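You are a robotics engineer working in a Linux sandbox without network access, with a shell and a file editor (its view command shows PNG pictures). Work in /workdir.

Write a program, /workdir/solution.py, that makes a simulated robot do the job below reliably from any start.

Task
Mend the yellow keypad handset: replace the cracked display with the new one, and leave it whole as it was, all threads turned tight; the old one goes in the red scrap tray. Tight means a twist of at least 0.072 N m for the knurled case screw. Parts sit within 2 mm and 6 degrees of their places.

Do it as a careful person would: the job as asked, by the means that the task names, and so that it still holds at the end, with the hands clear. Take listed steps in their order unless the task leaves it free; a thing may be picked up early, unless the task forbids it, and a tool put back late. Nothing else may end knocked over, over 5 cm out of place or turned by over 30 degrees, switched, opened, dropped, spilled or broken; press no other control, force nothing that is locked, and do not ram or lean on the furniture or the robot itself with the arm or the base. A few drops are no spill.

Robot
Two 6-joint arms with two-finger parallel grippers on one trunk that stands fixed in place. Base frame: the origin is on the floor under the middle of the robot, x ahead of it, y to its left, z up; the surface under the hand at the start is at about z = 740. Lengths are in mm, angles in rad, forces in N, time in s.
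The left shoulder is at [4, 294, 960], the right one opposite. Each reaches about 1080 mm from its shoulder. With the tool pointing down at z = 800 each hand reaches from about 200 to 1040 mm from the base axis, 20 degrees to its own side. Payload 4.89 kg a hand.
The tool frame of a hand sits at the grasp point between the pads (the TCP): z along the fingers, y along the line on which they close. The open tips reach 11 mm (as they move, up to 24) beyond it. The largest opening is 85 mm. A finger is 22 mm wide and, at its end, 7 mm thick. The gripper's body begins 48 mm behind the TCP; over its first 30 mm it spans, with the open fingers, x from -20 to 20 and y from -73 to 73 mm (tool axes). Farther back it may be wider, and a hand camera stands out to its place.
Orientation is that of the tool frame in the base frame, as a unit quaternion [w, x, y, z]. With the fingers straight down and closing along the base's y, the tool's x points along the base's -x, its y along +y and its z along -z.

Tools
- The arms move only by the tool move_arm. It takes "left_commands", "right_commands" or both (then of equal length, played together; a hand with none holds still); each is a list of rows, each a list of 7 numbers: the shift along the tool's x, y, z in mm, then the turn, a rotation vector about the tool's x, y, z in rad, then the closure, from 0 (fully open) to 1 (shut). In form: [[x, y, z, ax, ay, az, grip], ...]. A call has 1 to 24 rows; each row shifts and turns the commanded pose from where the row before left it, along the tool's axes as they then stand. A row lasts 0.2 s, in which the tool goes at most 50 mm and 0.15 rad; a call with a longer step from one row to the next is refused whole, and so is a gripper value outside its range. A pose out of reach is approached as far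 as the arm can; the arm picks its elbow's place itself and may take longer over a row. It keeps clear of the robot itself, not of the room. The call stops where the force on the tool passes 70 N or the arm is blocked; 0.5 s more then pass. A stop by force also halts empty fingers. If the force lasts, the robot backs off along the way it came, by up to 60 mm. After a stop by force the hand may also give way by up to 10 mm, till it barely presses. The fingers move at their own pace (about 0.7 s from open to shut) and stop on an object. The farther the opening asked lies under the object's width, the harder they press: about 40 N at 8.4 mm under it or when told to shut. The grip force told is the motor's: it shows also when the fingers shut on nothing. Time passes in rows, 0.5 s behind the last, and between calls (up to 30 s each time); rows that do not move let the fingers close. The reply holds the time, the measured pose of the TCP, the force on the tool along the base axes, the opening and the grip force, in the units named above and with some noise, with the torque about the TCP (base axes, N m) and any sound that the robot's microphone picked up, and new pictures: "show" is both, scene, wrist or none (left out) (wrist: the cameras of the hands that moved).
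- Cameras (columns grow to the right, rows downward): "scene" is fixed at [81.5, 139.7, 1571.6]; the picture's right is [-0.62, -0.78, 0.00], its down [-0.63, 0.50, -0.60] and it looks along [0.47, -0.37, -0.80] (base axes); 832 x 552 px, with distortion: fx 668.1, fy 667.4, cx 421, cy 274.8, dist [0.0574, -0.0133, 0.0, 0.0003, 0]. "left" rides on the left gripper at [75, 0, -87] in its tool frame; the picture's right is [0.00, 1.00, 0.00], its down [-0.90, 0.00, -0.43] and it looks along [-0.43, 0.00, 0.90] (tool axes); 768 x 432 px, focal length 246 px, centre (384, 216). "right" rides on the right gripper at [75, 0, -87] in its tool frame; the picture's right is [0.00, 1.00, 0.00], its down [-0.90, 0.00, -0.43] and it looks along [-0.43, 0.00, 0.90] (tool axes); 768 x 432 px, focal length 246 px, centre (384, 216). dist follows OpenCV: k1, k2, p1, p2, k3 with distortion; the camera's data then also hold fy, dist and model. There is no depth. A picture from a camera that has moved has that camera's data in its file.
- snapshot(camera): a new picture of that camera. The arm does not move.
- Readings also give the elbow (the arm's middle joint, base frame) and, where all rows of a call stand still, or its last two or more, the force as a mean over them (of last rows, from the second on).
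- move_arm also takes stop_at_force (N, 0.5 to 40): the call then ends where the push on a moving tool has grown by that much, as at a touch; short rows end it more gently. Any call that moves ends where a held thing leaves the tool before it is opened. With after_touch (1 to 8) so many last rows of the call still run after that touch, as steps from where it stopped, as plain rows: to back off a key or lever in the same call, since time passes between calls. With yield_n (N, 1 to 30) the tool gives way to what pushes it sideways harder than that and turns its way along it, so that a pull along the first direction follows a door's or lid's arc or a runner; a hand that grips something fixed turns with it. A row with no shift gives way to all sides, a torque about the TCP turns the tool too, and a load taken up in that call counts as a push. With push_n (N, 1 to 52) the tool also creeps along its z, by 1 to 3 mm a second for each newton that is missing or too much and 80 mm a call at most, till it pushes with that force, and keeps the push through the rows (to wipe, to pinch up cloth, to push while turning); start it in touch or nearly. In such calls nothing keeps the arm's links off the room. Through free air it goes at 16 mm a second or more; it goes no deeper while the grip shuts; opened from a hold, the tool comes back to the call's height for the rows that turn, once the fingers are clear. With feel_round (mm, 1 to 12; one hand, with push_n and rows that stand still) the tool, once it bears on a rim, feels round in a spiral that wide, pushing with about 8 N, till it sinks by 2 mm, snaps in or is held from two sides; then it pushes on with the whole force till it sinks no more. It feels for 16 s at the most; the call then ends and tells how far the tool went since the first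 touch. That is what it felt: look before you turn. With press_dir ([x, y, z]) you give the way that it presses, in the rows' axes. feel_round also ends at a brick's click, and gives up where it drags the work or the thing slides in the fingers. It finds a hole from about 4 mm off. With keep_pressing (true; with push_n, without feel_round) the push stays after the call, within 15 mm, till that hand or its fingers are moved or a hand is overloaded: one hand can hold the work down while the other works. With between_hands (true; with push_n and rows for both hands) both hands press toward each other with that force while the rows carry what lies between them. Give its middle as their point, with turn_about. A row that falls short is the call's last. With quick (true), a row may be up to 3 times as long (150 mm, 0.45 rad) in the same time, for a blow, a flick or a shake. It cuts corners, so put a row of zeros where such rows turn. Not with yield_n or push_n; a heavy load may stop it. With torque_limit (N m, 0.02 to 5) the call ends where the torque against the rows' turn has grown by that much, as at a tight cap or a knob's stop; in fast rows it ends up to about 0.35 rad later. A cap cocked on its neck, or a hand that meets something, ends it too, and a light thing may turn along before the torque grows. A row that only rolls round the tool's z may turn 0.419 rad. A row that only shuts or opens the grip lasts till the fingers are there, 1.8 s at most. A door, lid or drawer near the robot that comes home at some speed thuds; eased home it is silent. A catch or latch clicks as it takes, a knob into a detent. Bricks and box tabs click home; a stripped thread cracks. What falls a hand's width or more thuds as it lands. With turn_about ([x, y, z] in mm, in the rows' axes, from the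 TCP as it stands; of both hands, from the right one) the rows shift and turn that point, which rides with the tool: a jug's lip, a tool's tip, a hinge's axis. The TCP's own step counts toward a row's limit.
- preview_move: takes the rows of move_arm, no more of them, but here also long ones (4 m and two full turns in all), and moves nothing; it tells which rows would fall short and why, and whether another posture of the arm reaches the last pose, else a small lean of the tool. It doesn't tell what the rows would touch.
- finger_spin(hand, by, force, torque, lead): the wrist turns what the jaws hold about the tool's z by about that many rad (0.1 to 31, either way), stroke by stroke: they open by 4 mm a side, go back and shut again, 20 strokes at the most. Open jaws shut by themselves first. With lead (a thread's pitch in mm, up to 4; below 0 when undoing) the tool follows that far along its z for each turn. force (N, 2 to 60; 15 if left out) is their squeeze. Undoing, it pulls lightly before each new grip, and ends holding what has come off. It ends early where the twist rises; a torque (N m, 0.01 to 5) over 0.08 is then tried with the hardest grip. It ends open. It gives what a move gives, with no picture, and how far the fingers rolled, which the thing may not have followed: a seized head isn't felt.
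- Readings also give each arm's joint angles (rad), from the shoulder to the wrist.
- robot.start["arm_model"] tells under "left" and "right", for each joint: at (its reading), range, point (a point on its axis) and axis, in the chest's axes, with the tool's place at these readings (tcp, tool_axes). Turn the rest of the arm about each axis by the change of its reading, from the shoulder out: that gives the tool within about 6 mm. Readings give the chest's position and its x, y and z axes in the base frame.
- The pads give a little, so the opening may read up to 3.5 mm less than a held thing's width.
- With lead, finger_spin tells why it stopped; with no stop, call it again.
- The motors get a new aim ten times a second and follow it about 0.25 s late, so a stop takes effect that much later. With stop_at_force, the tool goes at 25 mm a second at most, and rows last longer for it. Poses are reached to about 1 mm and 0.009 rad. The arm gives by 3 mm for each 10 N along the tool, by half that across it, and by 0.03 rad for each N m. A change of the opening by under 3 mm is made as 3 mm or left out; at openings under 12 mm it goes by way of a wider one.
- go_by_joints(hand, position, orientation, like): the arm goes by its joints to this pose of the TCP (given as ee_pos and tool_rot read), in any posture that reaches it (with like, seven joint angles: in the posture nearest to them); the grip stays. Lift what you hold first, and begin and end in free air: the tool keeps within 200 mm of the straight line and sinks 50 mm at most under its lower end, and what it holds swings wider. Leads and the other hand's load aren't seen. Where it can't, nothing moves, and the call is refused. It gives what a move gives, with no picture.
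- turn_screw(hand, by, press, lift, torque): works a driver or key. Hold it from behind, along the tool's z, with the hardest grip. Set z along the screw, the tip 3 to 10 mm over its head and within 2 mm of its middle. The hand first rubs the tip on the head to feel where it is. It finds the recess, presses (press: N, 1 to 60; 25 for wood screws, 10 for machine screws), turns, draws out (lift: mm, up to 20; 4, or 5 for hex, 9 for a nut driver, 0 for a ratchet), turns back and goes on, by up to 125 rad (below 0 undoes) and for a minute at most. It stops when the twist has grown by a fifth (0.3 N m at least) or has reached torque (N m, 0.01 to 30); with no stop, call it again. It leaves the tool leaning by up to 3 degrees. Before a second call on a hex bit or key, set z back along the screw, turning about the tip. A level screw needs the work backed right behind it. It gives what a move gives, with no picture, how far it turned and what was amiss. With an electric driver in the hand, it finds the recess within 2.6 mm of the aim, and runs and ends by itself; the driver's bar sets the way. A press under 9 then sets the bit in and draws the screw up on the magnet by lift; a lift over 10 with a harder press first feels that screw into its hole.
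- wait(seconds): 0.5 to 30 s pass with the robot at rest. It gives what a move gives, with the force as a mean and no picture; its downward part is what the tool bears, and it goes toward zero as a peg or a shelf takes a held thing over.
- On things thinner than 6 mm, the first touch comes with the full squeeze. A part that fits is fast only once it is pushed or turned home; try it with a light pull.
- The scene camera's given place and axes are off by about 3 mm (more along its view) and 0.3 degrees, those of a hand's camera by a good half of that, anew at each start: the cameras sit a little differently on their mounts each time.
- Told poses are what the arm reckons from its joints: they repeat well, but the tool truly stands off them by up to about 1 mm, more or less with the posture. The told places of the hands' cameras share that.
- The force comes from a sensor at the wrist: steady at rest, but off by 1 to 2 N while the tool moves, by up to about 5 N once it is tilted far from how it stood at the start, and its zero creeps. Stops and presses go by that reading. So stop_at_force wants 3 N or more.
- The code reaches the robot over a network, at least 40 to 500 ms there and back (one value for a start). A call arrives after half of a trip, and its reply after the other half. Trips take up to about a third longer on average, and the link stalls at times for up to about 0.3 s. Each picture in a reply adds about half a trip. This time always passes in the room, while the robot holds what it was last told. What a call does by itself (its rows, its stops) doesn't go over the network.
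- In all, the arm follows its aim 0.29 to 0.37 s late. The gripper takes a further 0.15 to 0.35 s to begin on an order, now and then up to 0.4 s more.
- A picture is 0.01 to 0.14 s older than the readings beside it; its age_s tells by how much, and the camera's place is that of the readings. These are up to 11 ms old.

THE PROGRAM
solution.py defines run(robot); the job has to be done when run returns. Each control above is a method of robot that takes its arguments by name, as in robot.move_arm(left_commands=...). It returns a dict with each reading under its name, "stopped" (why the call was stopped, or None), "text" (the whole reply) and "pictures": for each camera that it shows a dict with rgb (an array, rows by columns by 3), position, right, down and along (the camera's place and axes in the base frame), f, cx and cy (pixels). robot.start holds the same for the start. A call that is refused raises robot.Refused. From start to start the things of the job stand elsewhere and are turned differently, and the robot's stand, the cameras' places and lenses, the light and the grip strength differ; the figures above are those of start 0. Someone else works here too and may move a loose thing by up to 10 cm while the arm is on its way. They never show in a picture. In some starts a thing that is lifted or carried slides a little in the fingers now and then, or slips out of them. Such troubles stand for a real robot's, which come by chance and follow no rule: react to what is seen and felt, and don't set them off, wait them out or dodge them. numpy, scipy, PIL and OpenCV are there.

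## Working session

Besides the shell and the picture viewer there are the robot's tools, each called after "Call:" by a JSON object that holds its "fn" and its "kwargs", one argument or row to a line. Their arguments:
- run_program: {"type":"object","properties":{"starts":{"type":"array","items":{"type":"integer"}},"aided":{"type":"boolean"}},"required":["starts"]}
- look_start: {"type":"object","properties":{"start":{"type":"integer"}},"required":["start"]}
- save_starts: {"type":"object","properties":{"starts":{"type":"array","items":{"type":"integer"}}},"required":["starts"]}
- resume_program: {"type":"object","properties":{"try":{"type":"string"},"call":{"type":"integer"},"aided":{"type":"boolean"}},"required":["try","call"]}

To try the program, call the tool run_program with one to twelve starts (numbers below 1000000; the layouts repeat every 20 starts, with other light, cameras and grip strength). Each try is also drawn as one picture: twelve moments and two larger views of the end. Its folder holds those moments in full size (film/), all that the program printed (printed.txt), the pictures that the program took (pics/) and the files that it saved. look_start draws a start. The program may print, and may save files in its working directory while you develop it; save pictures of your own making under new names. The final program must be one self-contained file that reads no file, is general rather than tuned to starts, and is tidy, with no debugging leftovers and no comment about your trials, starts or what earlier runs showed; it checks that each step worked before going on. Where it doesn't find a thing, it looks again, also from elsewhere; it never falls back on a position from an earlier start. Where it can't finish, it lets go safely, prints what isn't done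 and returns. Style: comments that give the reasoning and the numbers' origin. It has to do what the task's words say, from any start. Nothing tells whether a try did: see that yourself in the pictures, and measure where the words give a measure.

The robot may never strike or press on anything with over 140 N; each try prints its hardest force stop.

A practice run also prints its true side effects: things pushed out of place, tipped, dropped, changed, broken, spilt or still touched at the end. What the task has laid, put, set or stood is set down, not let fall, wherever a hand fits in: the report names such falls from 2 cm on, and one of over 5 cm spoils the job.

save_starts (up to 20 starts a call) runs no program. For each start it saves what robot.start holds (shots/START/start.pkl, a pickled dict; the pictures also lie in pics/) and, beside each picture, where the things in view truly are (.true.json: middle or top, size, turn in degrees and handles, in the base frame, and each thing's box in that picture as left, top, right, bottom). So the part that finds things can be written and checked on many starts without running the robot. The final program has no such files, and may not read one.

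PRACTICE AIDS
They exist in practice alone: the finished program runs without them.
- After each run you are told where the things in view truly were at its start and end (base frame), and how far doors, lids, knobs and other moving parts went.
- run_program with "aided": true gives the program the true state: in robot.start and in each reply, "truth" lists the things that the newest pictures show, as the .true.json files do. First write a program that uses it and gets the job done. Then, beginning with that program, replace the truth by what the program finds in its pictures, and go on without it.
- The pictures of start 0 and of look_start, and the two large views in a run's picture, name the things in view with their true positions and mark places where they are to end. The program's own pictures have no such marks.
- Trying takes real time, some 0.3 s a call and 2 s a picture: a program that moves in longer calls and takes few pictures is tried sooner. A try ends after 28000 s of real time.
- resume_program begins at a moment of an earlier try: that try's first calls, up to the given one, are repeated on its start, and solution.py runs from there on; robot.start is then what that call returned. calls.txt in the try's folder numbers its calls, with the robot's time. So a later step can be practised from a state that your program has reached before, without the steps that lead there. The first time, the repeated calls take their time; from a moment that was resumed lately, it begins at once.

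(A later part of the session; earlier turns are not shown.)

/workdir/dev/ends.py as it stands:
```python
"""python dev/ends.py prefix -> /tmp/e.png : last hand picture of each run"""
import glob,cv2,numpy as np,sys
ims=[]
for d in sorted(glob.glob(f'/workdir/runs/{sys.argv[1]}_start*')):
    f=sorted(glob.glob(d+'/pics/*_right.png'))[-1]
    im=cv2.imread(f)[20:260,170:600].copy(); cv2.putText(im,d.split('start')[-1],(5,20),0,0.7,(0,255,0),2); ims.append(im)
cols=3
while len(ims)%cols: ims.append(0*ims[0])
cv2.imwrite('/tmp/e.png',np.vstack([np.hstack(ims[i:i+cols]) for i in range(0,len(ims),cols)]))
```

View /tmp/e.png

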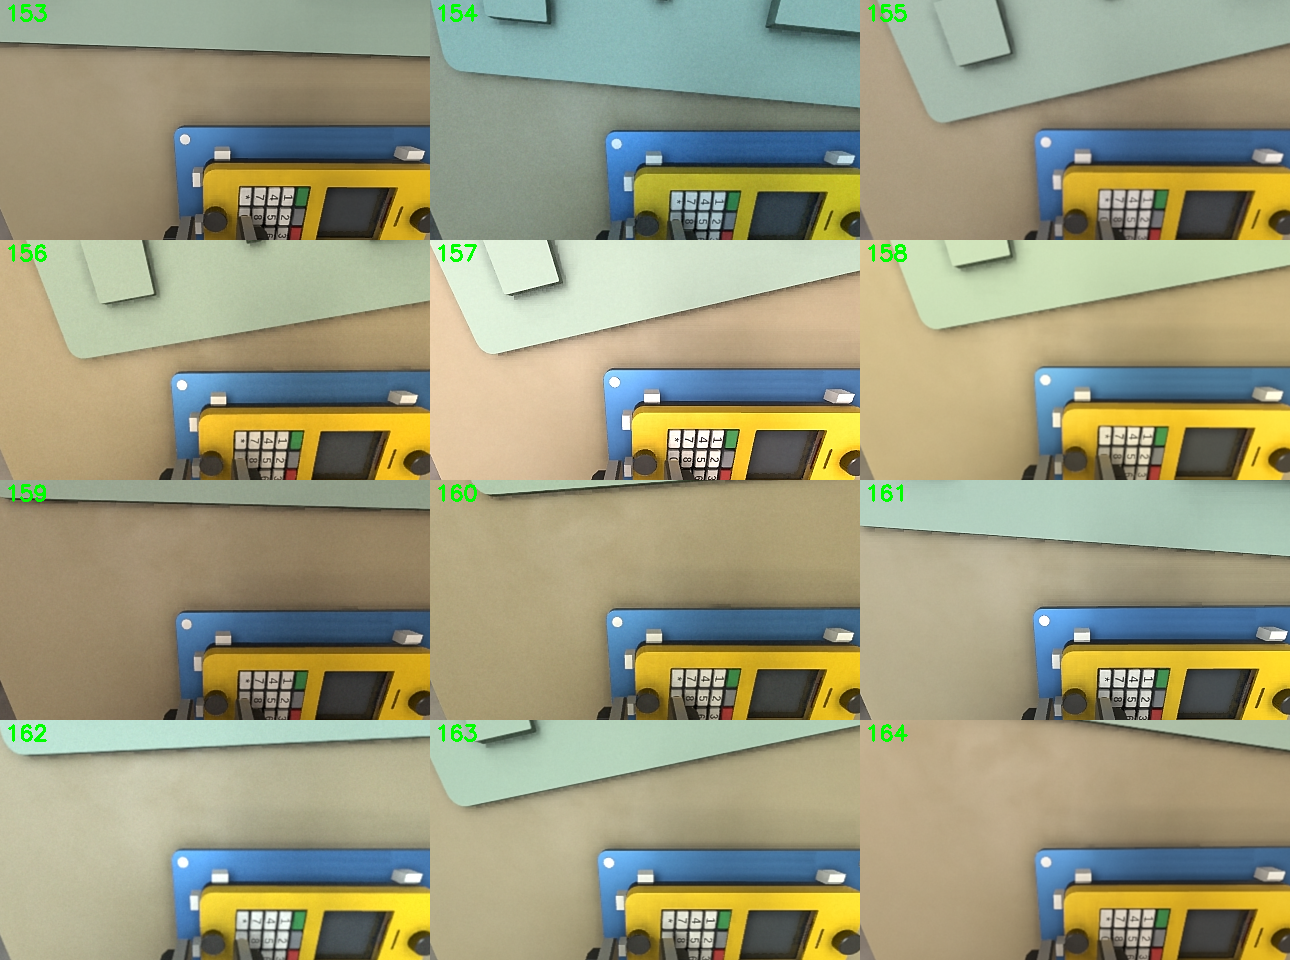

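```bash
cd /workdir && sed -n 1260,1570p solution.py
```

```text
    def visit(self, screw):
        """Goes over the screw's hole in the handset and measures where that is."""
        for _ in range(4):
            screw.at = self.handset.at @ screw.seat
            self.hand.jaws(STROKE_GAP).to(self.above(screw.at @ ACROSS)).arrive()
            view, before = self.look(), screw.at
            if not self.refresh(view, self.handset):
                self.hunt(self.handset)
            screw.at = self.handset.at @ screw.seat
            if apart(screw.at, before) < 5:
                return view
        raise Unfinished('the handset is seen at another place each time')

    def stands(self, screw, height):
        """Looks whether the screw stands upright in its hole, that far above its seat, and notes its axis."""
        T, share = self.visit(screw).fit(HEAD_EDGES, raised(screw.at, height), UPRIGHT)
        if share < 0.55 or apart(T, screw.at) > 1.5:
            return False
        screw.at = T
        return True

    def unscrew(self, screw):
        """Turns the screw out in strokes of nearly a full turn, and ends holding it."""
        hand = self.hand
        self.visit(screw)
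        hand.roll(WRIST_LIMIT - hand.wrist).to(self.over_hole(screw, 1.3), 5).rest(3).go()
        zero = hand.force[2]
        for stroke in range(1, 11):
            hand.jaws(0).roll(-WRIST_LIMIT - hand.wrist).go()
            if not hand.holds(screw.width):
                raise Unfinished(f'the fingers do not find the {screw.name}')
            # The thread is 3 mm long at 0.5 mm a turn. While it holds, a pull lifts the handset's 2 N.
            if stroke >= 6:
                hand.by(4, 2).rest(3).go()
                if hand.force[2] - zero > -1.1:
                    self.carried, screw.held = screw, inv(screw.grip)
                    return
                hand.by(-4, 2)
            # The fingers follow the head up, so that it can be set down on its underside later.
            hand.jaws(STROKE_GAP).to(self.over_hole(screw, min(1.3 + 0.55 * stroke, 4.5)))
            hand.roll(WRIST_LIMIT - hand.wrist).go()
        raise Unfinished(f'the {screw.name} does not come out')

    def skirt(self, screw):
        """Queues a way round the cover's windows, out of which a screw that slips could not be fetched."""
        hand, side = self.hand, np.sign((inv(self.handset.at) @ self.block.at)[1, 3])
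        beside = self.handset.at @ screw.seat @ flat(0, 70 * side, 0)
        height = screw.carry - screw.held[2, 3]
        hand.to(self.above(hand.aim, height), 12)
        # The wrist may be wound up to its end, and the arm's swing would wind it 0.15 rad further.
        hand.to(self.above(flat(*beside[:3, 3], yaw_of(hand.aim) + np.copysign(0.25, hand.wrist)), height), 25)

    def enter_block(self, screw, spot):
        """Puts the held screw's tip into the block's hole at the spot. False if it does not find the hole."""
        block, gripped = self.block, screw.held
        self.bring(screw, block, spot)
        # A picture cannot tell a slide downward from one sideways; a touch beside the hole can.
        beside = raised(block.at @ spot, SCREW_SHANK) @ flat(0, 7, 0)
        surface = self.dab(beside @ inv(gripped), 5)
        seen, screw.held = screw.held, inv(at_height(beside @ inv(gripped), surface)) @ beside
        if max(np.linalg.norm((other - gripped)[:3, 3]) for other in (seen, screw.held)) > 1.4:
            self.bring(screw, block, spot)
        # The hole takes a tip that is 0.5 mm off. A screw that has tipped in the pads points along them.
        along = [(sign * dx, 0) for dx in (1.6, 2.4, 3.2) for sign in (1, -1)]
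        for dx, dy in [(0, 0), (0.8, 0), (-0.8, 0), (0, 0.8), (0, -0.8), *along]:
            goal = at_height(block.at @ spot @ flat(dx, dy, 0) @ inv(screw.held), surface)
            if self.dab(goal, 3) < surface - 1.5:
                return True
        return False

    def take_out(self, screw):
        """Turns the screw out and stands it in its hole in the block."""
        for _ in range(3):
            try:
                self.unscrew(screw)
                self.skirt(screw)
                if not self.enter_block(screw, screw.stand):
                    raise Mishap('it does not find its hole in the block')
                self.hand.ease()
                self.let_go()
                if self.sits(screw, self.block):
                    return
                raise Mishap('it does not stand in the block')
            except Mishap as mishap:
                self.rescue(screw, mishap)
                if screw.is_stored():
                    return
                # It has fallen back, and the thread has taken it again by some unknown amount.
                self.tighten(screw, 29)
        raise Unfinished(f'the {screw.name} does not get into the block')

    def take_screw(self, screw):
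        """Grips the screw crosswise first, which centres it between the pads in both directions."""
        hand = self.hand
        hand.jaws(STROKE_GAP)
        # The block is loose, and takes the screws along if it is moved.
        self.locate(self.block)
        screw.at = self.block.at @ screw.stand
        self.locate(screw)
        goal = levelled(screw.at) @ screw.grip
        hand.to(raised(goal, 8)).roll(np.pi / 2).go()
        if hand.lower(8, 2.7):
            raise Mishap('the fingers met something beside it')
        hand.jaws(0).jaws(STROKE_GAP).roll(-np.pi / 2).jaws(0).go()
        if not hand.holds(screw.width):
            raise Mishap('the fingers missed it')
        self.carried, screw.held = screw, flat(0, 0, screw.at[2, 3] - hand.at[2, 3])
        hand.by(8, 4)

    def insert(self, screw):
        """Lets the held screw slide from the pads into its hole, with its tip 3 mm over the hole's mouth.

        If it were still gripped when the thread takes it, it would jerk the light handset into line,
        and the loose parts inside would jump their ribs.
        """
        hand, spot = self.hand, raised(screw.seat, SCREW_SHANK + 3) @ ACROSS
        self.bring(screw, self.handset, spot)
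        goal, share = self.handset.at @ spot, 1.0
        # From 0.8 mm out it may bounce off the rim, so a last look at the head's face checks the aim.
        for allowed in (0.3, 0.3, 0.4, 0.5):
            if share < 0.5 or np.hypot(*screw.held[:2, 3]) > 0.9:
                break
            hand.settle(goal @ inv(screw.held))
            head, share = hand.look().fit(FACE_EDGES, hand.at @ screw.held, UPRIGHT)
            screw.held = inv(hand.at) @ head
            if share >= 0.5 and apart(head, goal) < allowed:
                # Pads that spring back from the full squeeze could flick it aside, so the squeeze is halved first.
                hand.jaws(screw.width - 1.6).rest()
                return self.let_go()
        raise Mishap('it has slid in the fingers')

    def tighten(self, screw, slack):
        """Turns the screw in till it is tight, the first slack rad of that in long strokes."""
        hand = self.hand
        idle, twists = [], []
        turned = twisted = 0.0
        while turned < slack + 19 and twisted < TIGHT:
            if not idle or hand.wrist > WRIST_LIMIT - 0.3:
                hand.jaws(STROKE_GAP).roll(-WRIST_LIMIT - hand.wrist).to(self.over_hole(screw, 2.5), 5).rest().go()
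                idle.append(hand.torque)
                # The fingers go down 1.2 mm, more than a stroke takes, so they never pull on the thread.
                hand.jaws(0).by(-1.2)
            # Near the end the twist is read after each short turn, at once, as it fades when the fingers
            # rest. They slip at 0.12 N m, which spares the thread.
            step = min(max(slack - turned, 0.35), WRIST_LIMIT - hand.wrist)
            hand.roll(step).go()
            turned += step
            if not hand.holds(screw.width):
                raise Unfinished(f'the fingers lost the {screw.name}')
            twists.append(hand.torque)
            twisted = np.sum(twists[-4:]) / 4 - np.mean(idle)
        hand.jaws(STROKE_GAP).to(self.above(hand.aim), 10)
        print(f'{screw.name}: twist {twisted:.3f} N m after {turned:.1f} rad')
        if twisted < TIGHT:
            raise Unfinished(f'the {screw.name} does not get tight')

    def fasten(self, screw):
        for _ in range(5):
            try:
                if apart(screw.at, self.handset.at @ screw.seat) > 6:
                    self.take_screw(screw)
                    self.skirt(screw)
                    self.insert(screw)
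                if not self.stands(screw, THREAD):
                    raise Mishap('it does not stand in its hole')
                # The head seats after 30 rad or more.
                return self.tighten(screw, 29)
            except Mishap as mishap:
                self.rescue(screw, mishap)
        raise Unfinished(f'the {screw.name} would not go into its hole')

    def is_home(self, screw):
        """Feels whether the head is as low as it was before the repair."""
        head = self.handset.at @ screw.seat @ flat(0, 0, SCREW_HEAD) @ ACROSS
        proud = self.feel_height(head) - head[2, 3]
        print(f'{screw.name}: head {proud:+.1f} mm against before')
        return proud < 1.0

    def lies_right(self):
        """Looks down into the closed handset: is the cover flat, and the display still between its ribs?"""
        hand, handset = self.hand, self.handset
        # This puts the camera over the window's upper end, from where it sees under the lower edge.
        hand.to(self.above(handset.at @ flat(48, -70, 0) @ ACROSS)).arrive()
        view = self.look()
        T, _ = view.fit(COVER_EDGES, handset.at, SEATED)

        def orange(ys):
            strips = [[(x, y, 4) for y in ys] for x in np.arange(1.0, 4.1, 0.5)]
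            return np.mean(view.sample(view.rgb, view.project(apply(T, strips))) @ ORANGE, 1)

        # A seated display's tab is hidden by the retainer; it shows once the display is 1 mm out.
        tab = orange(np.arange(-7, 8)) - orange([-15, -14, -13, -12, 12, 13, 14, 15])
        return tilt_of(T) < 0.012 and tab.max() < 0.05

    # ----------------------------------------------------------------------- the steps

    def find_handset(self):
        Hand(self.robot, 'left').to(flat(450, 300, 1060)).arrive()
        for _ in range(3):
            self.survey([self.handset], BENCH + BODY_TOP, (600, -240))   # the middle of the right hand's reach
            try:
                return self.gauge()
            except Mishap as mishap:
                print(f'handset: {mishap}')
        raise Unfinished('the handset cannot be measured')

    def find_fixtures(self):
        # The camera looks forward, so the hand stays a little short of the handset.
        self.survey([self.board, self.block, self.tray], self.bench, self.handset.at[:2, 3] - (70, 0))
        self.new.at = self.board.at @ self.new.stand
        # Beyond the things of the job stand a leaflet and a wall, of which the wrist has to stay clear.
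        self.far_limit = self.handset.at[0, 3] + 150
        self.hand.right_limit = min(self.tray.at[1, 3], self.block.at[1, 3]) - 25

    def take_out_screws(self):
        for screw in self.screws:
            self.take_out(screw)

    def open_case(self):
        self.move(self.cover, self.board)
        self.handset.edges = SHELL_EDGES
        self.move(self.retainer, self.board)
        self.handset.edges = BODY_EDGES

    def scrap_old_display(self):
        self.move(self.old, self.tray)

    def fit_new_display(self):
        self.new.at = self.board.at @ self.new.stand
        self.move(self.new, self.handset)

    def fit_retainer(self):
        self.handset.edges = SHELL_EDGES
        self.move(self.retainer, self.handset)
        # Keypad and earpiece have ridden on the retainer, so they are moved only if they have shifted on it.
        for rider in (self.keypad, self.earpiece):
            rider.at = self.handset.at @ rider.seat
            self.move(rider, self.handset)

    def fit_cover(self):
        self.move(self.cover, self.handset)
        self.handset.edges = COVER_EDGES

    def fasten_screws(self):
        reworked = count = 0
        while count < len(self.screws):
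            screw, count = self.screws[count], count + 1
            self.fasten(screw)
            if not (self.is_home(screw) and self.lies_right()):
                if reworked == 2:
                    raise Unfinished('the handset does not close as it did before')
                self.rework(self.screws[:count])
                reworked, count = reworked + 1, 0
        # The second screw may have drawn the cover down a little further under the first.
        self.stands(self.screws[0], 0)
        self.tighten(self.screws[0], 0)

    def rework(self, screws):
        """Opens the handset again and puts everything in it back into its seat."""
        print('something is out of its seat: the handset is opened again')
        for screw in screws:
            self.take_out(screw)
        self.open_case()
        self.move(self.new, self.handset)
        self.fit_retainer()
        self.fit_cover()

    def steps(self):
        return [('find and measure the handset', self.find_handset),
                ('find spares board, screw block and scrap tray', self.find_fixtures),
                ('take out the case screws', self.take_out_screws),
                ('lift off cover and retainer', self.open_case),
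                ('put the cracked display in the scrap tray', self.scrap_old_display),
                ('fit the new display', self.fit_new_display),
                ('put back retainer, keypad and earpiece', self.fit_retainer),
                ('put back the cover', self.fit_cover),
                ('turn the case screws tight', self.fasten_screws)]

    def withdraw(self):
        """Sets down whatever is still held, and takes the hand up and clear."""
        hand, part = self.hand, self.carried
        hand.go()
        if self.still_holds():
            hand.lower((hand.at @ part.held)[2, 3] - self.bench + 3, 2.5)
        self.let_go()
        hand.to(at_height(hand.aim, max(hand.aim[2, 3], self.bench + 200))).arrive()


def run(robot):
    job = Job(robot)
    steps = job.steps()
    # Whatever stops the job, the hand has to let go safely afterwards.
    try:
        while steps:
            steps[0][1]()
            print('done:', steps.pop(0)[0])
    except Exception as trouble:
        print(f'stopped: {trouble}. Not done: ' + '; '.join(name for name, _ in steps))
    try:
        job.withdraw()
    except (Unfinished, Mishap, robot.Refused) as trouble:
        print(f'the hand could not be taken clear: {trouble}')
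```

Call:
{"fn": "run_program", "kwargs": {
  "starts": [150,165,166,167,168,169,170,171,172,173,174,175]
}}

```text
start 150: the program ran to its end; ended at 536 s after 228 calls; force stops 0; side effects: none; picture: runs/075_start150/film.png
truly, at the start (base frame, mm): new display middle [500.0, -164.0, 754.0], turned -87.0 degrees; display retainer middle [635.0, -260.0, 765.0], turned -90.0 degrees; keypad middle [607.0, -260.0, 771.0], turned -90.0 degrees; yellow front cover middle [635.0, -260.0, 768.0], turned -90.0 degrees; knurled case screw middle [574.0, -260.0, 774.0], turned -90.0 degrees; knurled case screw middle [696.0, -260.0, 774.0], turned -90.0 degrees; cracked display middle [655.0, -260.0, 764.0], turned -90.0 degrees; red scrap tray top [675.0, -440.0, 744.0], turned -90.0 degrees; zoom camera middle [570.0, 109.0, 754.0], turned -90.0 degrees; processor shield middle [515.0, 109.0, 754.0], turned -90.0 degrees; screw block middle [535.0, -410.0, 746.0], turned -90.0 degrees; wide camera middle [570.0, 161.0, 754.0], turned -90.0 degrees; spares board middle [597.0, -99.0, 749.0], turned -87.0 degrees; vibration motor middle [515.0, 161.0, 755.0], turned -90.0 degrees; module bracket middle [690.0, 109.0, 754.0], turned -90.0 degrees; lens ring middle [625.0, 161.0, 754.0], turned -90.0 degrees
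truly, at the end (base frame, mm): new display middle [655.0, -260.0, 764.0], turned -90.0 degrees; display retainer middle [635.0, -260.0, 765.0], turned -90.0 degrees; keypad middle [607.0, -260.0, 771.0], turned -90.0 degrees; yellow front cover middle [635.0, -260.0, 768.0], turned -90.0 degrees; knurled case screw middle [574.0, -260.0, 774.0], turned -127.0 degrees; knurled case screw middle [696.0, -260.0, 774.0], turned -125.0 degrees; cracked display middle [675.0, -440.0, 746.0], turned -90.0 degrees; red scrap tray top [675.0, -440.0, 744.0], turned -90.0 degrees; handset body middle [635.0, -260.0, 762.0], turned -90.0 degrees; screw block middle [535.0, -410.0, 746.0], turned -90.0 degrees; spares board middle [597.0, -99.0, 749.0], turned -87.0 degrees; red scrap tray middle [675.0, -440.0, 751.0], turned -90.0 degrees; speaker module middle [515.0, 265.0, 755.0], turned -90.0 degrees; repair leaflet middle [881.0, -244.0, 873.0], turned -93.0 degrees; charging port module middle [515.0, 213.0, 755.0], turned -90.0 degrees; radio shield middle [570.0, 265.0, 754.0], turned -90.0 degrees
done: find and measure the handset
done: find spares board, screw block and scrap tray
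done: take out the case screws
done: lift off cover and retainer
done: put the cracked display in the scrap tray
done: fit the new display
done: put back retainer, keypad and earpiece
done: put back the cover
lower screw: twist 0.103 N m after 32.2 rad
lower screw: head -0.2 mm against before
upper screw: twist 0.108 N m after 32.2 rad
upper screw: head -0.3 mm against before
lower screw: twist 0.103 N m after 1.0 rad
done: turn the case screws tight

start 165: the program ran to its end; ended at 625 s after 250 calls; force stops 0; side effects: none; picture: runs/075_start165/film.png
truly, at the start (base frame, mm): new display middle [484.0, -98.0, 754.0], turned -90.0 degrees; display retainer middle [635.0, -210.0, 765.0], turned -90.0 degrees; keypad middle [607.0, -210.0, 771.0], turned -90.0 degrees; yellow front cover middle [635.0, -210.0, 768.0], turned -90.0 degrees; knurled case screw middle [574.0, -210.0, 774.0], turned -90.0 degrees; knurled case screw middle [696.0, -210.0, 774.0], turned -90.0 degrees; cracked display middle [655.0, -210.0, 764.0], turned -90.0 degrees; red scrap tray top [675.0, -390.0, 744.0], turned -90.0 degrees; spares board middle [584.0, -38.0, 749.0], turned -90.0 degrees; zoom camera middle [570.0, 159.0, 754.0], turned -90.0 degrees; module bracket middle [690.0, 159.0, 754.0], turned -90.0 degrees; processor shield middle [515.0, 159.0, 754.0], turned -90.0 degrees; lens ring middle [625.0, 211.0, 754.0], turned -90.0 degrees; wide camera middle [570.0, 211.0, 754.0], turned -90.0 degrees; vibration motor middle [515.0, 211.0, 755.0], turned -90.0 degrees; handset body middle [635.0, -210.0, 762.0], turned -90.0 degrees
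truly, at the end (base frame, mm): new display middle [655.0, -210.0, 764.0], turned -90.0 degrees; display retainer middle [635.0, -210.0, 765.0], turned -91.0 degrees; keypad middle [607.0, -210.0, 771.0], turned -90.0 degrees; yellow front cover middle [635.0, -210.0, 768.0], turned -90.0 degrees; knurled case screw middle [574.0, -210.0, 774.0], turned -139.0 degrees; knurled case screw middle [696.0, -210.0, 774.0], turned -131.0 degrees; cracked display middle [675.0, -390.0, 746.0], turned -90.0 degrees; red scrap tray top [675.0, -390.0, 744.0], turned -90.0 degrees; handset body middle [635.0, -210.0, 762.0], turned -90.0 degrees; screw block middle [535.0, -360.0, 746.0], turned -90.0 degrees; spares board middle [584.0, -38.0, 749.0], turned -90.0 degrees; red scrap tray middle [675.0, -390.0, 751.0], turned -90.0 degrees; speaker module middle [515.0, 315.0, 755.0], turned -90.0 degrees; charging port module middle [515.0, 263.0, 755.0], turned -90.0 degrees; vibration motor middle [515.0, 211.0, 755.0], turned -90.0 degrees; radio shield middle [570.0, 315.0, 754.0], turned -90.0 degrees
done: find and measure the handset
done: find spares board, screw block and scrap tray
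done: take out the case screws
done: lift off cover and retainer
done: put the cracked display in the scrap tray
done: fit the new display
done: put back retainer, keypad and earpiece
done: put back the cover
lower screw: twist 0.096 N m after 32.2 rad
lower screw: head -0.0 mm against before
upper screw: twist 0.124 N m after 32.2 rad
upper screw: head +0.2 mm against before
lower screw: twist 0.093 N m after 1.0 rad
done: turn the case screws tight

start 166: the program ran to its end; ended at 599 s after 247 calls; force stops 0; side effects: none; picture: runs/075_start166/film.png
truly, at the start (base frame, mm): new display middle [491.0, -154.0, 754.0], turned -95.0 degrees; display retainer middle [635.0, -310.0, 765.0], turned -90.0 degrees; keypad middle [607.0, -310.0, 771.0], turned -90.0 degrees; yellow front cover middle [635.0, -310.0, 768.0], turned -90.0 degrees; knurled case screw middle [574.0, -310.0, 774.0], turned -90.0 degrees; knurled case screw middle [696.0, -310.0, 774.0], turned -90.0 degrees; cracked display middle [655.0, -310.0, 764.0], turned -90.0 degrees; red scrap tray top [675.0, -490.0, 744.0], turned -90.0 degrees; module bracket middle [690.0, 59.0, 754.0], turned -90.0 degrees; zoom camera middle [570.0, 59.0, 754.0], turned -90.0 degrees; lens ring middle [625.0, 111.0, 754.0], turned -90.0 degrees; spares board middle [596.0, -102.0, 749.0], turned -95.0 degrees; wide camera middle [570.0, 111.0, 754.0], turned -90.0 degrees; camera bezel middle [690.0, 137.0, 754.0], turned -90.0 degrees; processor shield middle [515.0, 59.0, 754.0], turned -90.0 degrees; module parts board middle [610.0, 137.0, 748.0], turned -90.0 degrees
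truly, at the end (base frame, mm): new display middle [655.0, -310.0, 764.0], turned -90.0 degrees; display retainer middle [635.0, -310.0, 765.0], turned -90.0 degrees; keypad middle [607.0, -310.0, 771.0], turned -91.0 degrees; yellow front cover middle [635.0, -310.0, 768.0], turned -90.0 degrees; knurled case screw middle [574.0, -310.0, 774.0], turned -130.0 degrees; knurled case screw middle [696.0, -310.0, 774.0], turned -125.0 degrees; cracked display middle [675.0, -490.0, 746.0], turned -90.0 degrees; red scrap tray top [675.0, -490.0, 744.0], turned -90.0 degrees; handset body middle [635.0, -310.0, 762.0], turned -90.0 degrees; screw block middle [535.0, -460.0, 746.0], turned -90.0 degrees; red scrap tray middle [675.0, -490.0, 751.0], turned -90.0 degrees; spares board middle [596.0, -102.0, 749.0], turned -95.0 degrees; repair leaflet middle [866.0, -270.0, 873.0], turned -91.0 degrees; speaker module middle [515.0, 215.0, 755.0], turned -90.0 degrees; radio shield middle [570.0, 215.0, 754.0], turned -90.0 degrees; charging port module middle [515.0, 163.0, 755.0], turned -90.0 degrees
done: find and measure the handset
done: find spares board, screw block and scrap tray
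done: take out the case screws
done: lift off cover and retainer
done: put the cracked display in the scrap tray
done: fit the new display
done: put back retainer, keypad and earpiece
done: put back the cover
lower screw: twist 0.124 N m after 32.2 rad
lower screw: head -0.0 mm against before
upper screw: twist 0.097 N m after 31.8 rad
upper screw: head -0.1 mm against before
lower screw: twist 0.115 N m after 1.0 rad
done: turn the case screws tight

start 167: the program ran to its end; ended at 641 s after 273 calls; force stops 0; side effects: none; picture: runs/075_start167/film.png
truly, at the start (base frame, mm): new display middle [613.0, -116.0, 754.0], turned -85.0 degrees; display retainer middle [735.0, -260.0, 765.0], turned -90.0 degrees; keypad middle [707.0, -260.0, 771.0], turned -90.0 degrees; yellow front cover middle [735.0, -260.0, 768.0], turned -90.0 degrees; knurled case screw middle [674.0, -260.0, 774.0], turned -90.0 degrees; knurled case screw middle [796.0, -260.0, 774.0], turned -90.0 degrees; cracked display middle [755.0, -260.0, 764.0], turned -90.0 degrees; red scrap tray top [775.0, -440.0, 744.0], turned -90.0 degrees; processor shield middle [615.0, 109.0, 754.0], turned -90.0 degrees; zoom camera middle [670.0, 109.0, 754.0], turned -90.0 degrees; vibration motor middle [615.0, 161.0, 755.0], turned -90.0 degrees; screw block middle [635.0, -410.0, 746.0], turned -90.0 degrees; wide camera middle [670.0, 161.0, 754.0], turned -90.0 degrees; charging port module middle [615.0, 213.0, 755.0], turned -90.0 degrees; spares board middle [708.0, -47.0, 749.0], turned -85.0 degrees; lens ring middle [725.0, 161.0, 754.0], turned -90.0 degrees
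truly, at the end (base frame, mm): new display middle [755.0, -260.0, 764.0], turned -90.0 degrees; display retainer middle [735.0, -260.0, 765.0], turned -90.0 degrees; keypad middle [707.0, -260.0, 771.0], turned -90.0 degrees; yellow front cover middle [735.0, -260.0, 768.0], turned -90.0 degrees; knurled case screw middle [674.0, -260.0, 774.0], turned -127.0 degrees; knurled case screw middle [796.0, -261.0, 774.0], turned -126.0 degrees; cracked display middle [775.0, -440.0, 746.0], turned -90.0 degrees; red scrap tray top [775.0, -440.0, 744.0], turned -90.0 degrees; handset body middle [735.0, -260.0, 762.0], turned -90.0 degrees; screw block middle [635.0, -410.0, 746.0], turned -90.0 degrees; red scrap tray middle [775.0, -440.0, 751.0], turned -90.0 degrees; spares board middle [709.0, -47.0, 749.0], turned -85.0 degrees; repair leaflet middle [982.0, -279.0, 873.0], turned -92.0 degrees; speaker module middle [615.0, 265.0, 755.0], turned -90.0 degrees; charging port module middle [615.0, 213.0, 755.0], turned -90.0 degrees; vibration motor middle [615.0, 161.0, 755.0], turned -90.0 degrees
done: find and measure the handset
done: find spares board, screw block and scrap tray
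done: take out the case screws
done: lift off cover and retainer
done: put the cracked display in the scrap tray
new display: stopped in row 10 (right hand): the held thing left the tool; the commanded pose is now the measured one
done: fit the new display
done: put back retainer, keypad and earpiece
done: put back the cover
lower screw: twist 0.102 N m after 32.2 rad
lower screw: head -0.0 mm against before
upper screw: twist 0.112 N m after 32.5 rad
upper screw: head +0.2 mm against before
lower screw: twist 0.100 N m after 1.0 rad
done: turn the case screws tight

start 168: the program ran to its end; ended at 667 s after 280 calls; force stops 0; side effects: none; picture: runs/075_start168/film.png
truly, at the start (base frame, mm): new display middle [537.0, -51.0, 754.0], turned -90.0 degrees; display retainer middle [685.0, -210.0, 765.0], turned -90.0 degrees; keypad middle [657.0, -210.0, 771.0], turned -90.0 degrees; yellow front cover middle [685.0, -210.0, 768.0], turned -90.0 degrees; knurled case screw middle [624.0, -210.0, 774.0], turned -90.0 degrees; knurled case screw middle [746.0, -210.0, 774.0], turned -90.0 degrees; cracked display middle [705.0, -210.0, 764.0], turned -90.0 degrees; red scrap tray top [725.0, -390.0, 744.0], turned -90.0 degrees; processor shield middle [565.0, 159.0, 754.0], turned -90.0 degrees; zoom camera middle [620.0, 159.0, 754.0], turned -90.0 degrees; vibration motor middle [565.0, 211.0, 755.0], turned -90.0 degrees; screw block middle [585.0, -360.0, 746.0], turned -90.0 degrees; spares board middle [636.0, 9.0, 749.0], turned -90.0 degrees; wide camera middle [620.0, 211.0, 754.0], turned -90.0 degrees; lens ring middle [675.0, 211.0, 754.0], turned -90.0 degrees; charging port module middle [565.0, 263.0, 755.0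], turned -90.0 degrees
truly, at the end (base frame, mm): new display middle [705.0, -210.0, 764.0], turned -90.0 degrees; display retainer middle [685.0, -210.0, 765.0], turned -90.0 degrees; keypad middle [657.0, -210.0, 771.0], turned -90.0 degrees; yellow front cover middle [685.0, -210.0, 768.0], turned -90.0 degrees; knurled case screw middle [624.0, -210.0, 774.0], turned -125.0 degrees; knurled case screw middle [746.0, -210.0, 774.0], turned -164.0 degrees; cracked display middle [725.0, -390.0, 746.0], turned -90.0 degrees; red scrap tray top [725.0, -390.0, 744.0], turned -90.0 degrees; handset body middle [685.0, -210.0, 762.0], turned -90.0 degrees; screw block middle [585.0, -360.0, 746.0], turned -90.0 degrees; red scrap tray middle [725.0, -390.0, 751.0], turned -90.0 degrees; spares board middle [636.0, 9.0, 749.0], turned -90.0 degrees; repair leaflet middle [915.0, -230.0, 873.0], turned -86.0 degrees; speaker module middle [565.0, 315.0, 755.0], turned -90.0 degrees; charging port module middle [565.0, 263.0, 755.0], turned -90.0 degrees; vibration motor middle [565.0, 211.0, 755.0], turned -90.0 degrees
done: find and measure the handset
done: find spares board, screw block and scrap tray
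done: take out the case screws
done: lift off cover and retainer
done: put the cracked display in the scrap tray
new display: stopped in row 12 (right hand): the held thing left the tool; the commanded pose is now the measured one
done: fit the new display
done: put back retainer, keypad and earpiece
done: put back the cover
lower screw: twist 0.102 N m after 32.5 rad
lower screw: head -0.2 mm against before
upper screw: twist 0.104 N m after 32.5 rad
upper screw: head -0.2 mm against before
lower screw: twist 0.105 N m after 1.4 rad
done: turn the case screws tight

start 169: the program ran to its end; ended at 627 s after 273 calls; force stops 0; side effects: none; picture: runs/075_start169/film.png
truly, at the start (base frame, mm): new display middle [489.0, -104.0, 754.0], turned -94.0 degrees; display retainer middle [635.0, -210.0, 765.0], turned -90.0 degrees; keypad middle [607.0, -210.0, 771.0], turned -90.0 degrees; yellow front cover middle [635.0, -210.0, 768.0], turned -90.0 degrees; knurled case screw middle [574.0, -210.0, 774.0], turned -90.0 degrees; knurled case screw middle [696.0, -210.0, 774.0], turned -90.0 degrees; cracked display middle [655.0, -210.0, 764.0], turned -90.0 degrees; red scrap tray top [675.0, -390.0, 744.0], turned -90.0 degrees; spares board middle [593.0, -51.0, 749.0], turned -94.0 degrees; screw block middle [535.0, -360.0, 746.0], turned -90.0 degrees; zoom camera middle [570.0, 159.0, 754.0], turned -90.0 degrees; processor shield middle [515.0, 159.0, 754.0], turned -90.0 degrees; module bracket middle [690.0, 159.0, 754.0], turned -90.0 degrees; wide camera middle [570.0, 211.0, 754.0], turned -90.0 degrees; vibration motor middle [515.0, 211.0, 755.0], turned -90.0 degrees; lens ring middle [625.0, 211.0, 754.0],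 turned -90.0 degrees
truly, at the end (base frame, mm): new display middle [655.0, -210.0, 764.0], turned -90.0 degrees; display retainer middle [635.0, -210.0, 765.0], turned -90.0 degrees; keypad middle [607.0, -209.0, 771.0], turned -90.0 degrees; yellow front cover middle [635.0, -210.0, 768.0], turned -90.0 degrees; knurled case screw middle [574.0, -210.0, 774.0], turned -147.0 degrees; knurled case screw middle [696.0, -210.0, 774.0], turned -133.0 degrees; cracked display middle [675.0, -390.0, 746.0], turned -90.0 degrees; red scrap tray top [675.0, -390.0, 744.0], turned -90.0 degrees; handset body middle [635.0, -210.0, 762.0], turned -90.0 degrees; screw block middle [535.0, -360.0, 746.0], turned -90.0 degrees; spares board middle [593.0, -51.0, 749.0], turned -94.0 degrees; red scrap tray middle [675.0, -390.0, 751.0], turned -90.0 degrees; speaker module middle [515.0, 315.0, 755.0], turned -90.0 degrees; charging port module middle [515.0, 263.0, 755.0], turned -90.0 degrees; repair leaflet middle [876.0, -190.0, 873.0], turned -88.0 degrees; vibration motor middle [515.0, 211.0, 755.0], turned -90.0 degrees
done: find and measure the handset
done: find spares board, screw block and scrap tray
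done: take out the case screws
done: lift off cover and retainer
done: put the cracked display in the scrap tray
done: fit the new display
done: put back retainer, keypad and earpiece
done: put back the cover
lower screw: it has slid in the fingers
lower screw: twist 0.103 N m after 34.3 rad
lower screw: head -0.2 mm against before
upper screw: twist 0.129 N m after 32.2 rad
upper screw: head +0.3 mm against before
lower screw: twist 0.100 N m after 2.1 rad
done: turn the case screws tight

start 170: the program ran to its end; ended at 577 s after 246 calls; force stops 0; side effects: none; picture: runs/075_start170/film.png
truly, at the start (base frame, mm): new display middle [500.0, -164.0, 754.0], turned -87.0 degrees; display retainer middle [635.0, -260.0, 765.0], turned -90.0 degrees; keypad middle [607.0, -260.0, 771.0], turned -90.0 degrees; yellow front cover middle [635.0, -260.0, 768.0], turned -90.0 degrees; knurled case screw middle [574.0, -260.0, 774.0], turned -90.0 degrees; knurled case screw middle [696.0, -260.0, 774.0], turned -90.0 degrees; cracked display middle [655.0, -260.0, 764.0], turned -90.0 degrees; red scrap tray top [675.0, -440.0, 744.0], turned -90.0 degrees; module bracket middle [690.0, 109.0, 754.0], turned -90.0 degrees; zoom camera middle [570.0, 109.0, 754.0], turned -90.0 degrees; lens ring middle [625.0, 161.0, 754.0], turned -90.0 degrees; wide camera middle [570.0, 161.0, 754.0], turned -90.0 degrees; spares board middle [597.0, -99.0, 749.0], turned -87.0 degrees; processor shield middle [515.0, 109.0, 754.0], turned -90.0 degrees; camera bezel middle [690.0, 187.0, 754.0], turned -90.0 degrees; module parts board middle [610.0, 187.0, 748.0], turned -90.0 degrees
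truly, at the end (base frame, mm): new display middle [655.0, -260.0, 764.0], turned -90.0 degrees; display retainer middle [635.0, -260.0, 765.0], turned -90.0 degrees; keypad middle [607.0, -260.0, 771.0], turned -90.0 degrees; yellow front cover middle [635.0, -260.0, 768.0], turned -90.0 degrees; knurled case screw middle [574.0, -260.0, 774.0], turned -132.0 degrees; knurled case screw middle [696.0, -260.0, 774.0], turned -131.0 degrees; cracked display middle [675.0, -440.0, 746.0], turned -90.0 degrees; red scrap tray top [675.0, -440.0, 744.0], turned -90.0 degrees; handset body middle [635.0, -260.0, 762.0], turned -90.0 degrees; screw block middle [535.0, -410.0, 746.0], turned -90.0 degrees; spares board middle [597.0, -99.0, 749.0], turned -87.0 degrees; red scrap tray middle [675.0, -440.0, 751.0], turned -90.0 degrees; speaker module middle [515.0, 265.0, 755.0], turned -90.0 degrees; repair leaflet middle [881.0, -244.0, 873.0], turned -93.0 degrees; charging port module middle [515.0, 213.0, 755.0], turned -90.0 degrees; radio shield middle [570.0, 265.0, 754.0], turned -90.0 degrees
done: find and measure the handset
done: find spares board, screw block and scrap tray
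done: take out the case screws
done: lift off cover and retainer
done: put the cracked display in the scrap tray
done: fit the new display
done: put back retainer, keypad and earpiece
done: put back the cover
lower screw: twist 0.105 N m after 32.2 rad
lower screw: head -0.3 mm against before
upper screw: twist 0.110 N m after 32.2 rad
upper screw: head -0.1 mm against before
lower screw: twist 0.098 N m after 1.0 rad
done: turn the case screws tight

start 171: the program ran to its end; ended at 525 s after 243 calls; force stops 0; side effects: none; picture: runs/075_start171/film.png
truly, at the start (base frame, mm): new display middle [491.0, -106.0, 754.0], turned -93.0 degrees; display retainer middle [635.0, -210.0, 765.0], turned -90.0 degrees; keypad middle [607.0, -210.0, 771.0], turned -90.0 degrees; yellow front cover middle [635.0, -210.0, 768.0], turned -90.0 degrees; knurled case screw middle [574.0, -210.0, 774.0], turned -90.0 degrees; knurled case screw middle [696.0, -210.0, 774.0], turned -90.0 degrees; cracked display middle [655.0, -210.0, 764.0], turned -90.0 degrees; red scrap tray top [675.0, -390.0, 744.0], turned -90.0 degrees; screw block middle [535.0, -360.0, 746.0], turned -90.0 degrees; zoom camera middle [570.0, 159.0, 754.0], turned -90.0 degrees; processor shield middle [515.0, 159.0, 754.0], turned -90.0 degrees; wide camera middle [570.0, 211.0, 754.0], turned -90.0 degrees; vibration motor middle [515.0, 211.0, 755.0], turned -90.0 degrees; lens ring middle [625.0, 211.0, 754.0], turned -90.0 degrees; module bracket middle [690.0, 159.0, 754.0], turned -90.0 degrees; spares board middle [593.0, -50.0, 749.0], turned -93.0 degrees
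truly, at the end (base frame, mm): new display middle [655.0, -210.0, 764.0], turned -90.0 degrees; display retainer middle [635.0, -210.0, 765.0], turned -91.0 degrees; keypad middle [607.0, -210.0, 771.0], turned -91.0 degrees; yellow front cover middle [635.0, -210.0, 768.0], turned -90.0 degrees; knurled case screw middle [574.0, -210.0, 774.0], turned -144.0 degrees; knurled case screw middle [696.0, -210.0, 774.0], turned -134.0 degrees; cracked display middle [675.0, -390.0, 746.0], turned -91.0 degrees; red scrap tray top [675.0, -390.0, 744.0], turned -90.0 degrees; handset body middle [635.0, -210.0, 762.0], turned -90.0 degrees; screw block middle [535.0, -360.0, 746.0], turned -90.0 degrees; spares board middle [593.0, -50.0, 749.0], turned -93.0 degrees; red scrap tray middle [675.0, -390.0, 751.0], turned -90.0 degrees; speaker module middle [515.0, 315.0, 755.0], turned -90.0 degrees; charging port module middle [515.0, 263.0, 755.0], turned -90.0 degrees; repair leaflet middle [871.0, -283.0, 873.0], turned -89.0 degrees; vibration motor middle [515.0, 211.0, 755.0], turned -90.0 degrees
done: find and measure the handset
done: find spares board, screw block and scrap tray
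done: take out the case screws
done: lift off cover and retainer
done: put the cracked display in the scrap tray
done: fit the new display
done: put back retainer, keypad and earpiece
done: put back the cover
lower screw: twist 0.094 N m after 32.5 rad
lower screw: head +0.3 mm against before
upper screw: twist 0.123 N m after 32.2 rad
upper screw: head +0.1 mm against before
lower screw: twist 0.113 N m after 1.4 rad
done: turn the case screws tight

start 172: the program ran to its end; ended at 631 s after 236 calls; force stops 0; side effects: none; picture: runs/075_start172/film.png
truly, at the start (base frame, mm): new display middle [397.0, -70.0, 754.0], turned -103.0 degrees; display retainer middle [535.0, -210.0, 765.0], turned -90.0 degrees; keypad middle [507.0, -210.0, 771.0], turned -90.0 degrees; yellow front cover middle [535.0, -210.0, 768.0], turned -90.0 degrees; knurled case screw middle [474.0, -210.0, 774.0], turned -90.0 degrees; knurled case screw middle [596.0, -210.0, 774.0], turned -90.0 degrees; cracked display middle [555.0, -210.0, 764.0], turned -90.0 degrees; red scrap tray top [575.0, -390.0, 744.0], turned -90.0 degrees; spares board middle [508.0, -35.0, 749.0], turned -103.0 degrees; module bracket middle [590.0, 159.0, 754.0], turned -90.0 degrees; screw block middle [435.0, -360.0, 746.0], turned -90.0 degrees; zoom camera middle [470.0, 159.0, 754.0], turned -90.0 degrees; lens ring middle [525.0, 211.0, 754.0], turned -90.0 degrees; processor shield middle [415.0, 159.0, 754.0], turned -90.0 degrees; red scrap tray middle [575.0, -390.0, 751.0], turned -90.0 degrees; wide camera middle [470.0, 211.0, 754.0], turned -90.0 degrees
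truly, at the end (base frame, mm): new display middle [555.0, -210.0, 764.0], turned -90.0 degrees; display retainer middle [535.0, -210.0, 765.0], turned -90.0 degrees; keypad middle [507.0, -210.0, 771.0], turned -90.0 degrees; yellow front cover middle [535.0, -210.0, 768.0], turned -90.0 degrees; knurled case screw middle [474.0, -210.0, 774.0], turned -143.0 degrees; knurled case screw middle [596.0, -210.0, 774.0], turned -139.0 degrees; cracked display middle [575.0, -390.0, 746.0], turned -90.0 degrees; red scrap tray top [575.0, -390.0, 744.0], turned -90.0 degrees; handset body middle [535.0, -210.0, 762.0], turned -90.0 degrees; screw block middle [435.0, -360.0, 746.0], turned -90.0 degrees; spares board middle [508.0, -35.0, 749.0], turned -103.0 degrees; red scrap tray middle [575.0, -390.0, 751.0], turned -90.0 degrees; radio shield middle [470.0, 315.0, 754.0], turned -90.0 degrees; speaker module middle [415.0, 315.0, 755.0], turned -90.0 degrees; sim holder middle [470.0, 263.0, 754.0], turned -90.0 degrees; charging port module middle [415.0, 263.0, 755.0], turned -90.0 degrees
done: find and measure the handset
done: find spares board, screw block and scrap tray
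done: take out the case screws
done: lift off cover and retainer
done: put the cracked display in the scrap tray
done: fit the new display
done: put back retainer, keypad and earpiece
done: put back the cover
lower screw: twist 0.093 N m after 32.2 rad
lower screw: head -0.2 mm against before
upper screw: twist 0.101 N m after 32.2 rad
upper screw: head -0.2 mm against before
lower screw: twist 0.092 N m after 1.0 rad
done: turn the case screws tight

start 173: the program ran to its end; ended at 563 s after 232 calls; force stops 0; side effects: none; picture: runs/075_start173/film.png
truly, at the start (base frame, mm): new display middle [485.0, -80.0, 754.0], turned -92.0 degrees; display retainer middle [635.0, -210.0, 765.0], turned -90.0 degrees; keypad middle [607.0, -210.0, 771.0], turned -90.0 degrees; yellow front cover middle [635.0, -210.0, 768.0], turned -90.0 degrees; knurled case screw middle [574.0, -210.0, 774.0], turned -90.0 degrees; knurled case screw middle [696.0, -210.0, 774.0], turned -90.0 degrees; cracked display middle [655.0, -210.0, 764.0], turned -90.0 degrees; red scrap tray top [675.0, -390.0, 744.0], turned -90.0 degrees; zoom camera middle [570.0, 159.0, 754.0], turned -90.0 degrees; processor shield middle [515.0, 159.0, 754.0], turned -90.0 degrees; spares board middle [587.0, -23.0, 749.0], turned -92.0 degrees; wide camera middle [570.0, 211.0, 754.0], turned -90.0 degrees; vibration motor middle [515.0, 211.0, 755.0], turned -90.0 degrees; lens ring middle [625.0, 211.0, 754.0], turned -90.0 degrees; module bracket middle [690.0, 159.0, 754.0], turned -90.0 degrees; module parts board middle [610.0, 237.0, 748.0], turned -90.0 degrees
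truly, at the end (base frame, mm): new display middle [655.0, -210.0, 764.0], turned -90.0 degrees; display retainer middle [635.0, -210.0, 765.0], turned -90.0 degrees; keypad middle [607.0, -210.0, 771.0], turned -91.0 degrees; yellow front cover middle [635.0, -210.0, 768.0], turned -90.0 degrees; knurled case screw middle [574.0, -210.0, 774.0], turned -163.0 degrees; knurled case screw middle [696.0, -210.0, 774.0], turned -131.0 degrees; cracked display middle [675.0, -389.0, 746.0], turned -90.0 degrees; red scrap tray top [675.0, -390.0, 744.0], turned -90.0 degrees; handset body middle [635.0, -210.0, 762.0], turned -90.0 degrees; screw block middle [535.0, -360.0, 746.0], turned -90.0 degrees; spares board middle [587.0, -23.0, 749.0], turned -92.0 degrees; red scrap tray middle [675.0, -390.0, 751.0], turned -90.0 degrees; speaker module middle [515.0, 315.0, 755.0], turned -90.0 degrees; repair leaflet middle [868.0, -152.0, 873.0], turned -86.0 degrees; charging port module middle [515.0, 263.0, 755.0], turned -90.0 degrees; vibration motor middle [515.0, 211.0, 755.0], turned -90.0 degrees
done: find and measure the handset
done: find spares board, screw block and scrap tray
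done: take out the case screws
done: lift off cover and retainer
done: put the cracked display in the scrap tray
done: fit the new display
done: put back retainer, keypad and earpiece
done: put back the cover
lower screw: twist 0.098 N m after 32.5 rad
lower screw: head -0.0 mm against before
upper screw: twist 0.108 N m after 32.2 rad
upper screw: head -0.0 mm against before
lower screw: twist 0.102 N m after 1.8 rad
done: turn the case screws tight

start 174: the program ran to its end; ended at 547 s after 252 calls; force stops 0; side effects: none; picture: runs/075_start174/film.png
truly, at the start (base frame, mm): new display middle [611.0, -94.0, 754.0], turned -95.0 degrees; display retainer middle [735.0, -210.0, 765.0], turned -90.0 degrees; keypad middle [707.0, -210.0, 771.0], turned -90.0 degrees; yellow front cover middle [735.0, -210.0, 768.0], turned -90.0 degrees; knurled case screw middle [674.0, -210.0, 774.0], turned -90.0 degrees; knurled case screw middle [796.0, -210.0, 774.0], turned -90.0 degrees; cracked display middle [755.0, -210.0, 764.0], turned -90.0 degrees; red scrap tray top [775.0, -390.0, 744.0], turned -90.0 degrees; processor shield middle [615.0, 159.0, 754.0], turned -90.0 degrees; screw block middle [635.0, -360.0, 746.0], turned -90.0 degrees; vibration motor middle [615.0, 211.0, 755.0], turned -90.0 degrees; zoom camera middle [670.0, 159.0, 754.0], turned -90.0 degrees; wide camera middle [670.0, 211.0, 754.0], turned -90.0 degrees; charging port module middle [615.0, 263.0, 755.0], turned -90.0 degrees; sim holder middle [670.0, 263.0, 754.0], turned -90.0 degrees; lens ring middle [725.0, 211.0, 754.0], turned -90.0 degrees
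truly, at the end (base frame, mm): new display middle [755.0, -210.0, 764.0], turned -91.0 degrees; display retainer middle [735.0, -210.0, 765.0], turned -90.0 degrees; keypad middle [707.0, -210.0, 771.0], turned -90.0 degrees; yellow front cover middle [734.0, -210.0, 768.0], turned -90.0 degrees; knurled case screw middle [674.0, -210.0, 774.0], turned -138.0 degrees; knurled case screw middle [796.0, -211.0, 774.0], turned -133.0 degrees; cracked display middle [775.0, -390.0, 746.0], turned -90.0 degrees; red scrap tray top [775.0, -390.0, 744.0], turned -90.0 degrees; handset body middle [735.0, -210.0, 762.0], turned -90.0 degrees; screw block middle [635.0, -360.0, 746.0], turned -90.0 degrees; spares board middle [715.0, -42.0, 749.0], turned -95.0 degrees; red scrap tray middle [775.0, -390.0, 751.0], turned -90.0 degrees; repair leaflet middle [990.0, -157.0, 873.0], turned -92.0 degrees; speaker module middle [615.0, 315.0, 755.0], turned -90.0 degrees; charging port module middle [615.0, 263.0, 755.0], turned -90.0 degrees; vibration motor middle [615.0, 211.0, 755.0], turned -90.0 degrees
done: find and measure the handset
done: find spares board, screw block and scrap tray
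done: take out the case screws
done: lift off cover and retainer
done: put the cracked display in the scrap tray
done: fit the new display
done: put back retainer, keypad and earpiece
done: put back the cover
lower screw: twist 0.095 N m after 32.2 rad
lower screw: head -0.2 mm against before
upper screw: twist 0.121 N m after 32.2 rad
upper screw: head -0.2 mm against before
lower screw: twist 0.120 N m after 1.4 rad
done: turn the case screws tight

start 175: the program ran to its end; ended at 587 s after 231 calls; force stops 0; side effects: none; picture: runs/075_start175/film.png
truly, at the start (base frame, mm): new display middle [573.0, -112.0, 754.0], turned -78.0 degrees; display retainer middle [685.0, -210.0, 765.0], turned -90.0 degrees; keypad middle [657.0, -210.0, 771.0], turned -90.0 degrees; yellow front cover middle [685.0, -210.0, 768.0], turned -90.0 degrees; knurled case screw middle [624.0, -210.0, 774.0], turned -90.0 degrees; knurled case screw middle [746.0, -210.0, 774.0], turned -90.0 degrees; cracked display middle [705.0, -210.0, 764.0], turned -90.0 degrees; red scrap tray top [725.0, -390.0, 744.0], turned -90.0 degrees; screw block middle [585.0, -360.0, 746.0], turned -90.0 degrees; red scrap tray middle [725.0, -390.0, 751.0], turned -90.0 degrees; handset body middle [685.0, -210.0, 762.0], turned -90.0 degrees; processor shield middle [565.0, 159.0, 754.0], turned -90.0 degrees; spares board middle [658.0, -32.0, 749.0], turned -78.0 degrees; zoom camera middle [620.0, 159.0, 754.0], turned -90.0 degrees; vibration motor middle [565.0, 211.0, 755.0], turned -90.0 degrees; wide camera middle [620.0, 211.0, 754.0], turned -90.0 degrees
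truly, at the end (base frame, mm): new display middle [705.0, -210.0, 764.0], turned -90.0 degrees; display retainer middle [685.0, -210.0, 765.0], turned -90.0 degrees; keypad middle [657.0, -209.0, 771.0], turned -90.0 degrees; yellow front cover middle [685.0, -210.0, 768.0], turned -90.0 degrees; knurled case screw middle [624.0, -210.0, 774.0], turned -140.0 degrees; knurled case screw middle [746.0, -210.0, 774.0], turned -137.0 degrees; cracked display middle [725.0, -390.0, 746.0], turned -90.0 degrees; red scrap tray top [725.0, -390.0, 744.0], turned -90.0 degrees; handset body middle [685.0, -210.0, 762.0], turned -90.0 degrees; screw block middle [585.0, -360.0, 746.0], turned -90.0 degrees; spares board middle [658.0, -32.0, 749.0], turned -78.0 degrees; red scrap tray middle [725.0, -390.0, 751.0], turned -90.0 degrees; speaker module middle [565.0, 315.0, 755.0], turned -90.0 degrees; repair leaflet middle [939.0, -210.0, 873.0], turned -90.0 degrees; charging port module middle [565.0, 263.0, 755.0], turned -90.0 degrees; vibration motor middle [565.0, 211.0, 755.0], turned -90.0 degrees
done: find and measure the handset
done: find spares board, screw block and scrap tray
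done: take out the case screws
done: lift off cover and retainer
done: put the cracked display in the scrap tray
done: fit the new display
done: put back retainer, keypad and earpiece
done: put back the cover
lower screw: twist 0.103 N m after 32.2 rad
lower screw: head +0.1 mm against before
upper screw: twist 0.115 N m after 32.2 rad
upper screw: head -0.1 mm against before
lower screw: twist 0.093 N m after 1.0 rad
done: turn the case screws tight
```

```bash
cd /workdir && cmp solution.py cand_074.py && cmp solution.py runs/075_start175/solution.py && cmp solution.py runs/074_start153/solution.py && echo same && python dev/ends.py 075 && echo "--- twists" && cat runs/07[45]_start*/printed.txt | grep -o 'twist [0-9.]*' | sort | sed -n '1p;$p' && echo "--- mishaps" && grep -v -e '^done' -e 'twist' -e 'against before' runs/07[45]_start*/printed.txt | cut -c1-150 && echo "--- file access / leftovers" && grep -n -i -E 'open\(|truth|pickle|imwrite|imread|debug|TODO|start [0-9]|trial|earlier run' solution.py
```

```text
same
--- twists
twist 0.092
twist 0.133
--- mishaps
runs/074_start155/printed.txt:retainer: stopped in row 10 (right hand): the held thing left the tool; the commanded pose is now the measured one
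runs/074_start159/printed.txt:cracked display: stopped in row 9 (right hand): the held thing left the tool; the commanded pose is now the measured one
runs/074_start163/printed.txt:cracked display: stopped in row 10 (right hand): the held thing left the tool; the commanded pose is now the measured on
runs/075_start167/printed.txt:new display: stopped in row 10 (right hand): the held thing left the tool; the commanded pose is now the measured one
runs/075_start168/printed.txt:new display: stopped in row 12 (right hand): the held thing left the tool; the commanded pose is now the measured one
runs/075_start169/printed.txt:lower screw: it has slid in the fingers
--- file access / leftovers
642:        trial = copy.copy(self)
643:        trial.rows = []
644:        trial.to(at_height(goal, self.aim[2, 3]), 500).to(goal, 500)
645:        return 'fall short' not in self.robot.preview_move(**{f'{self.side}_commands': trial.rows[:24]})['text']
```

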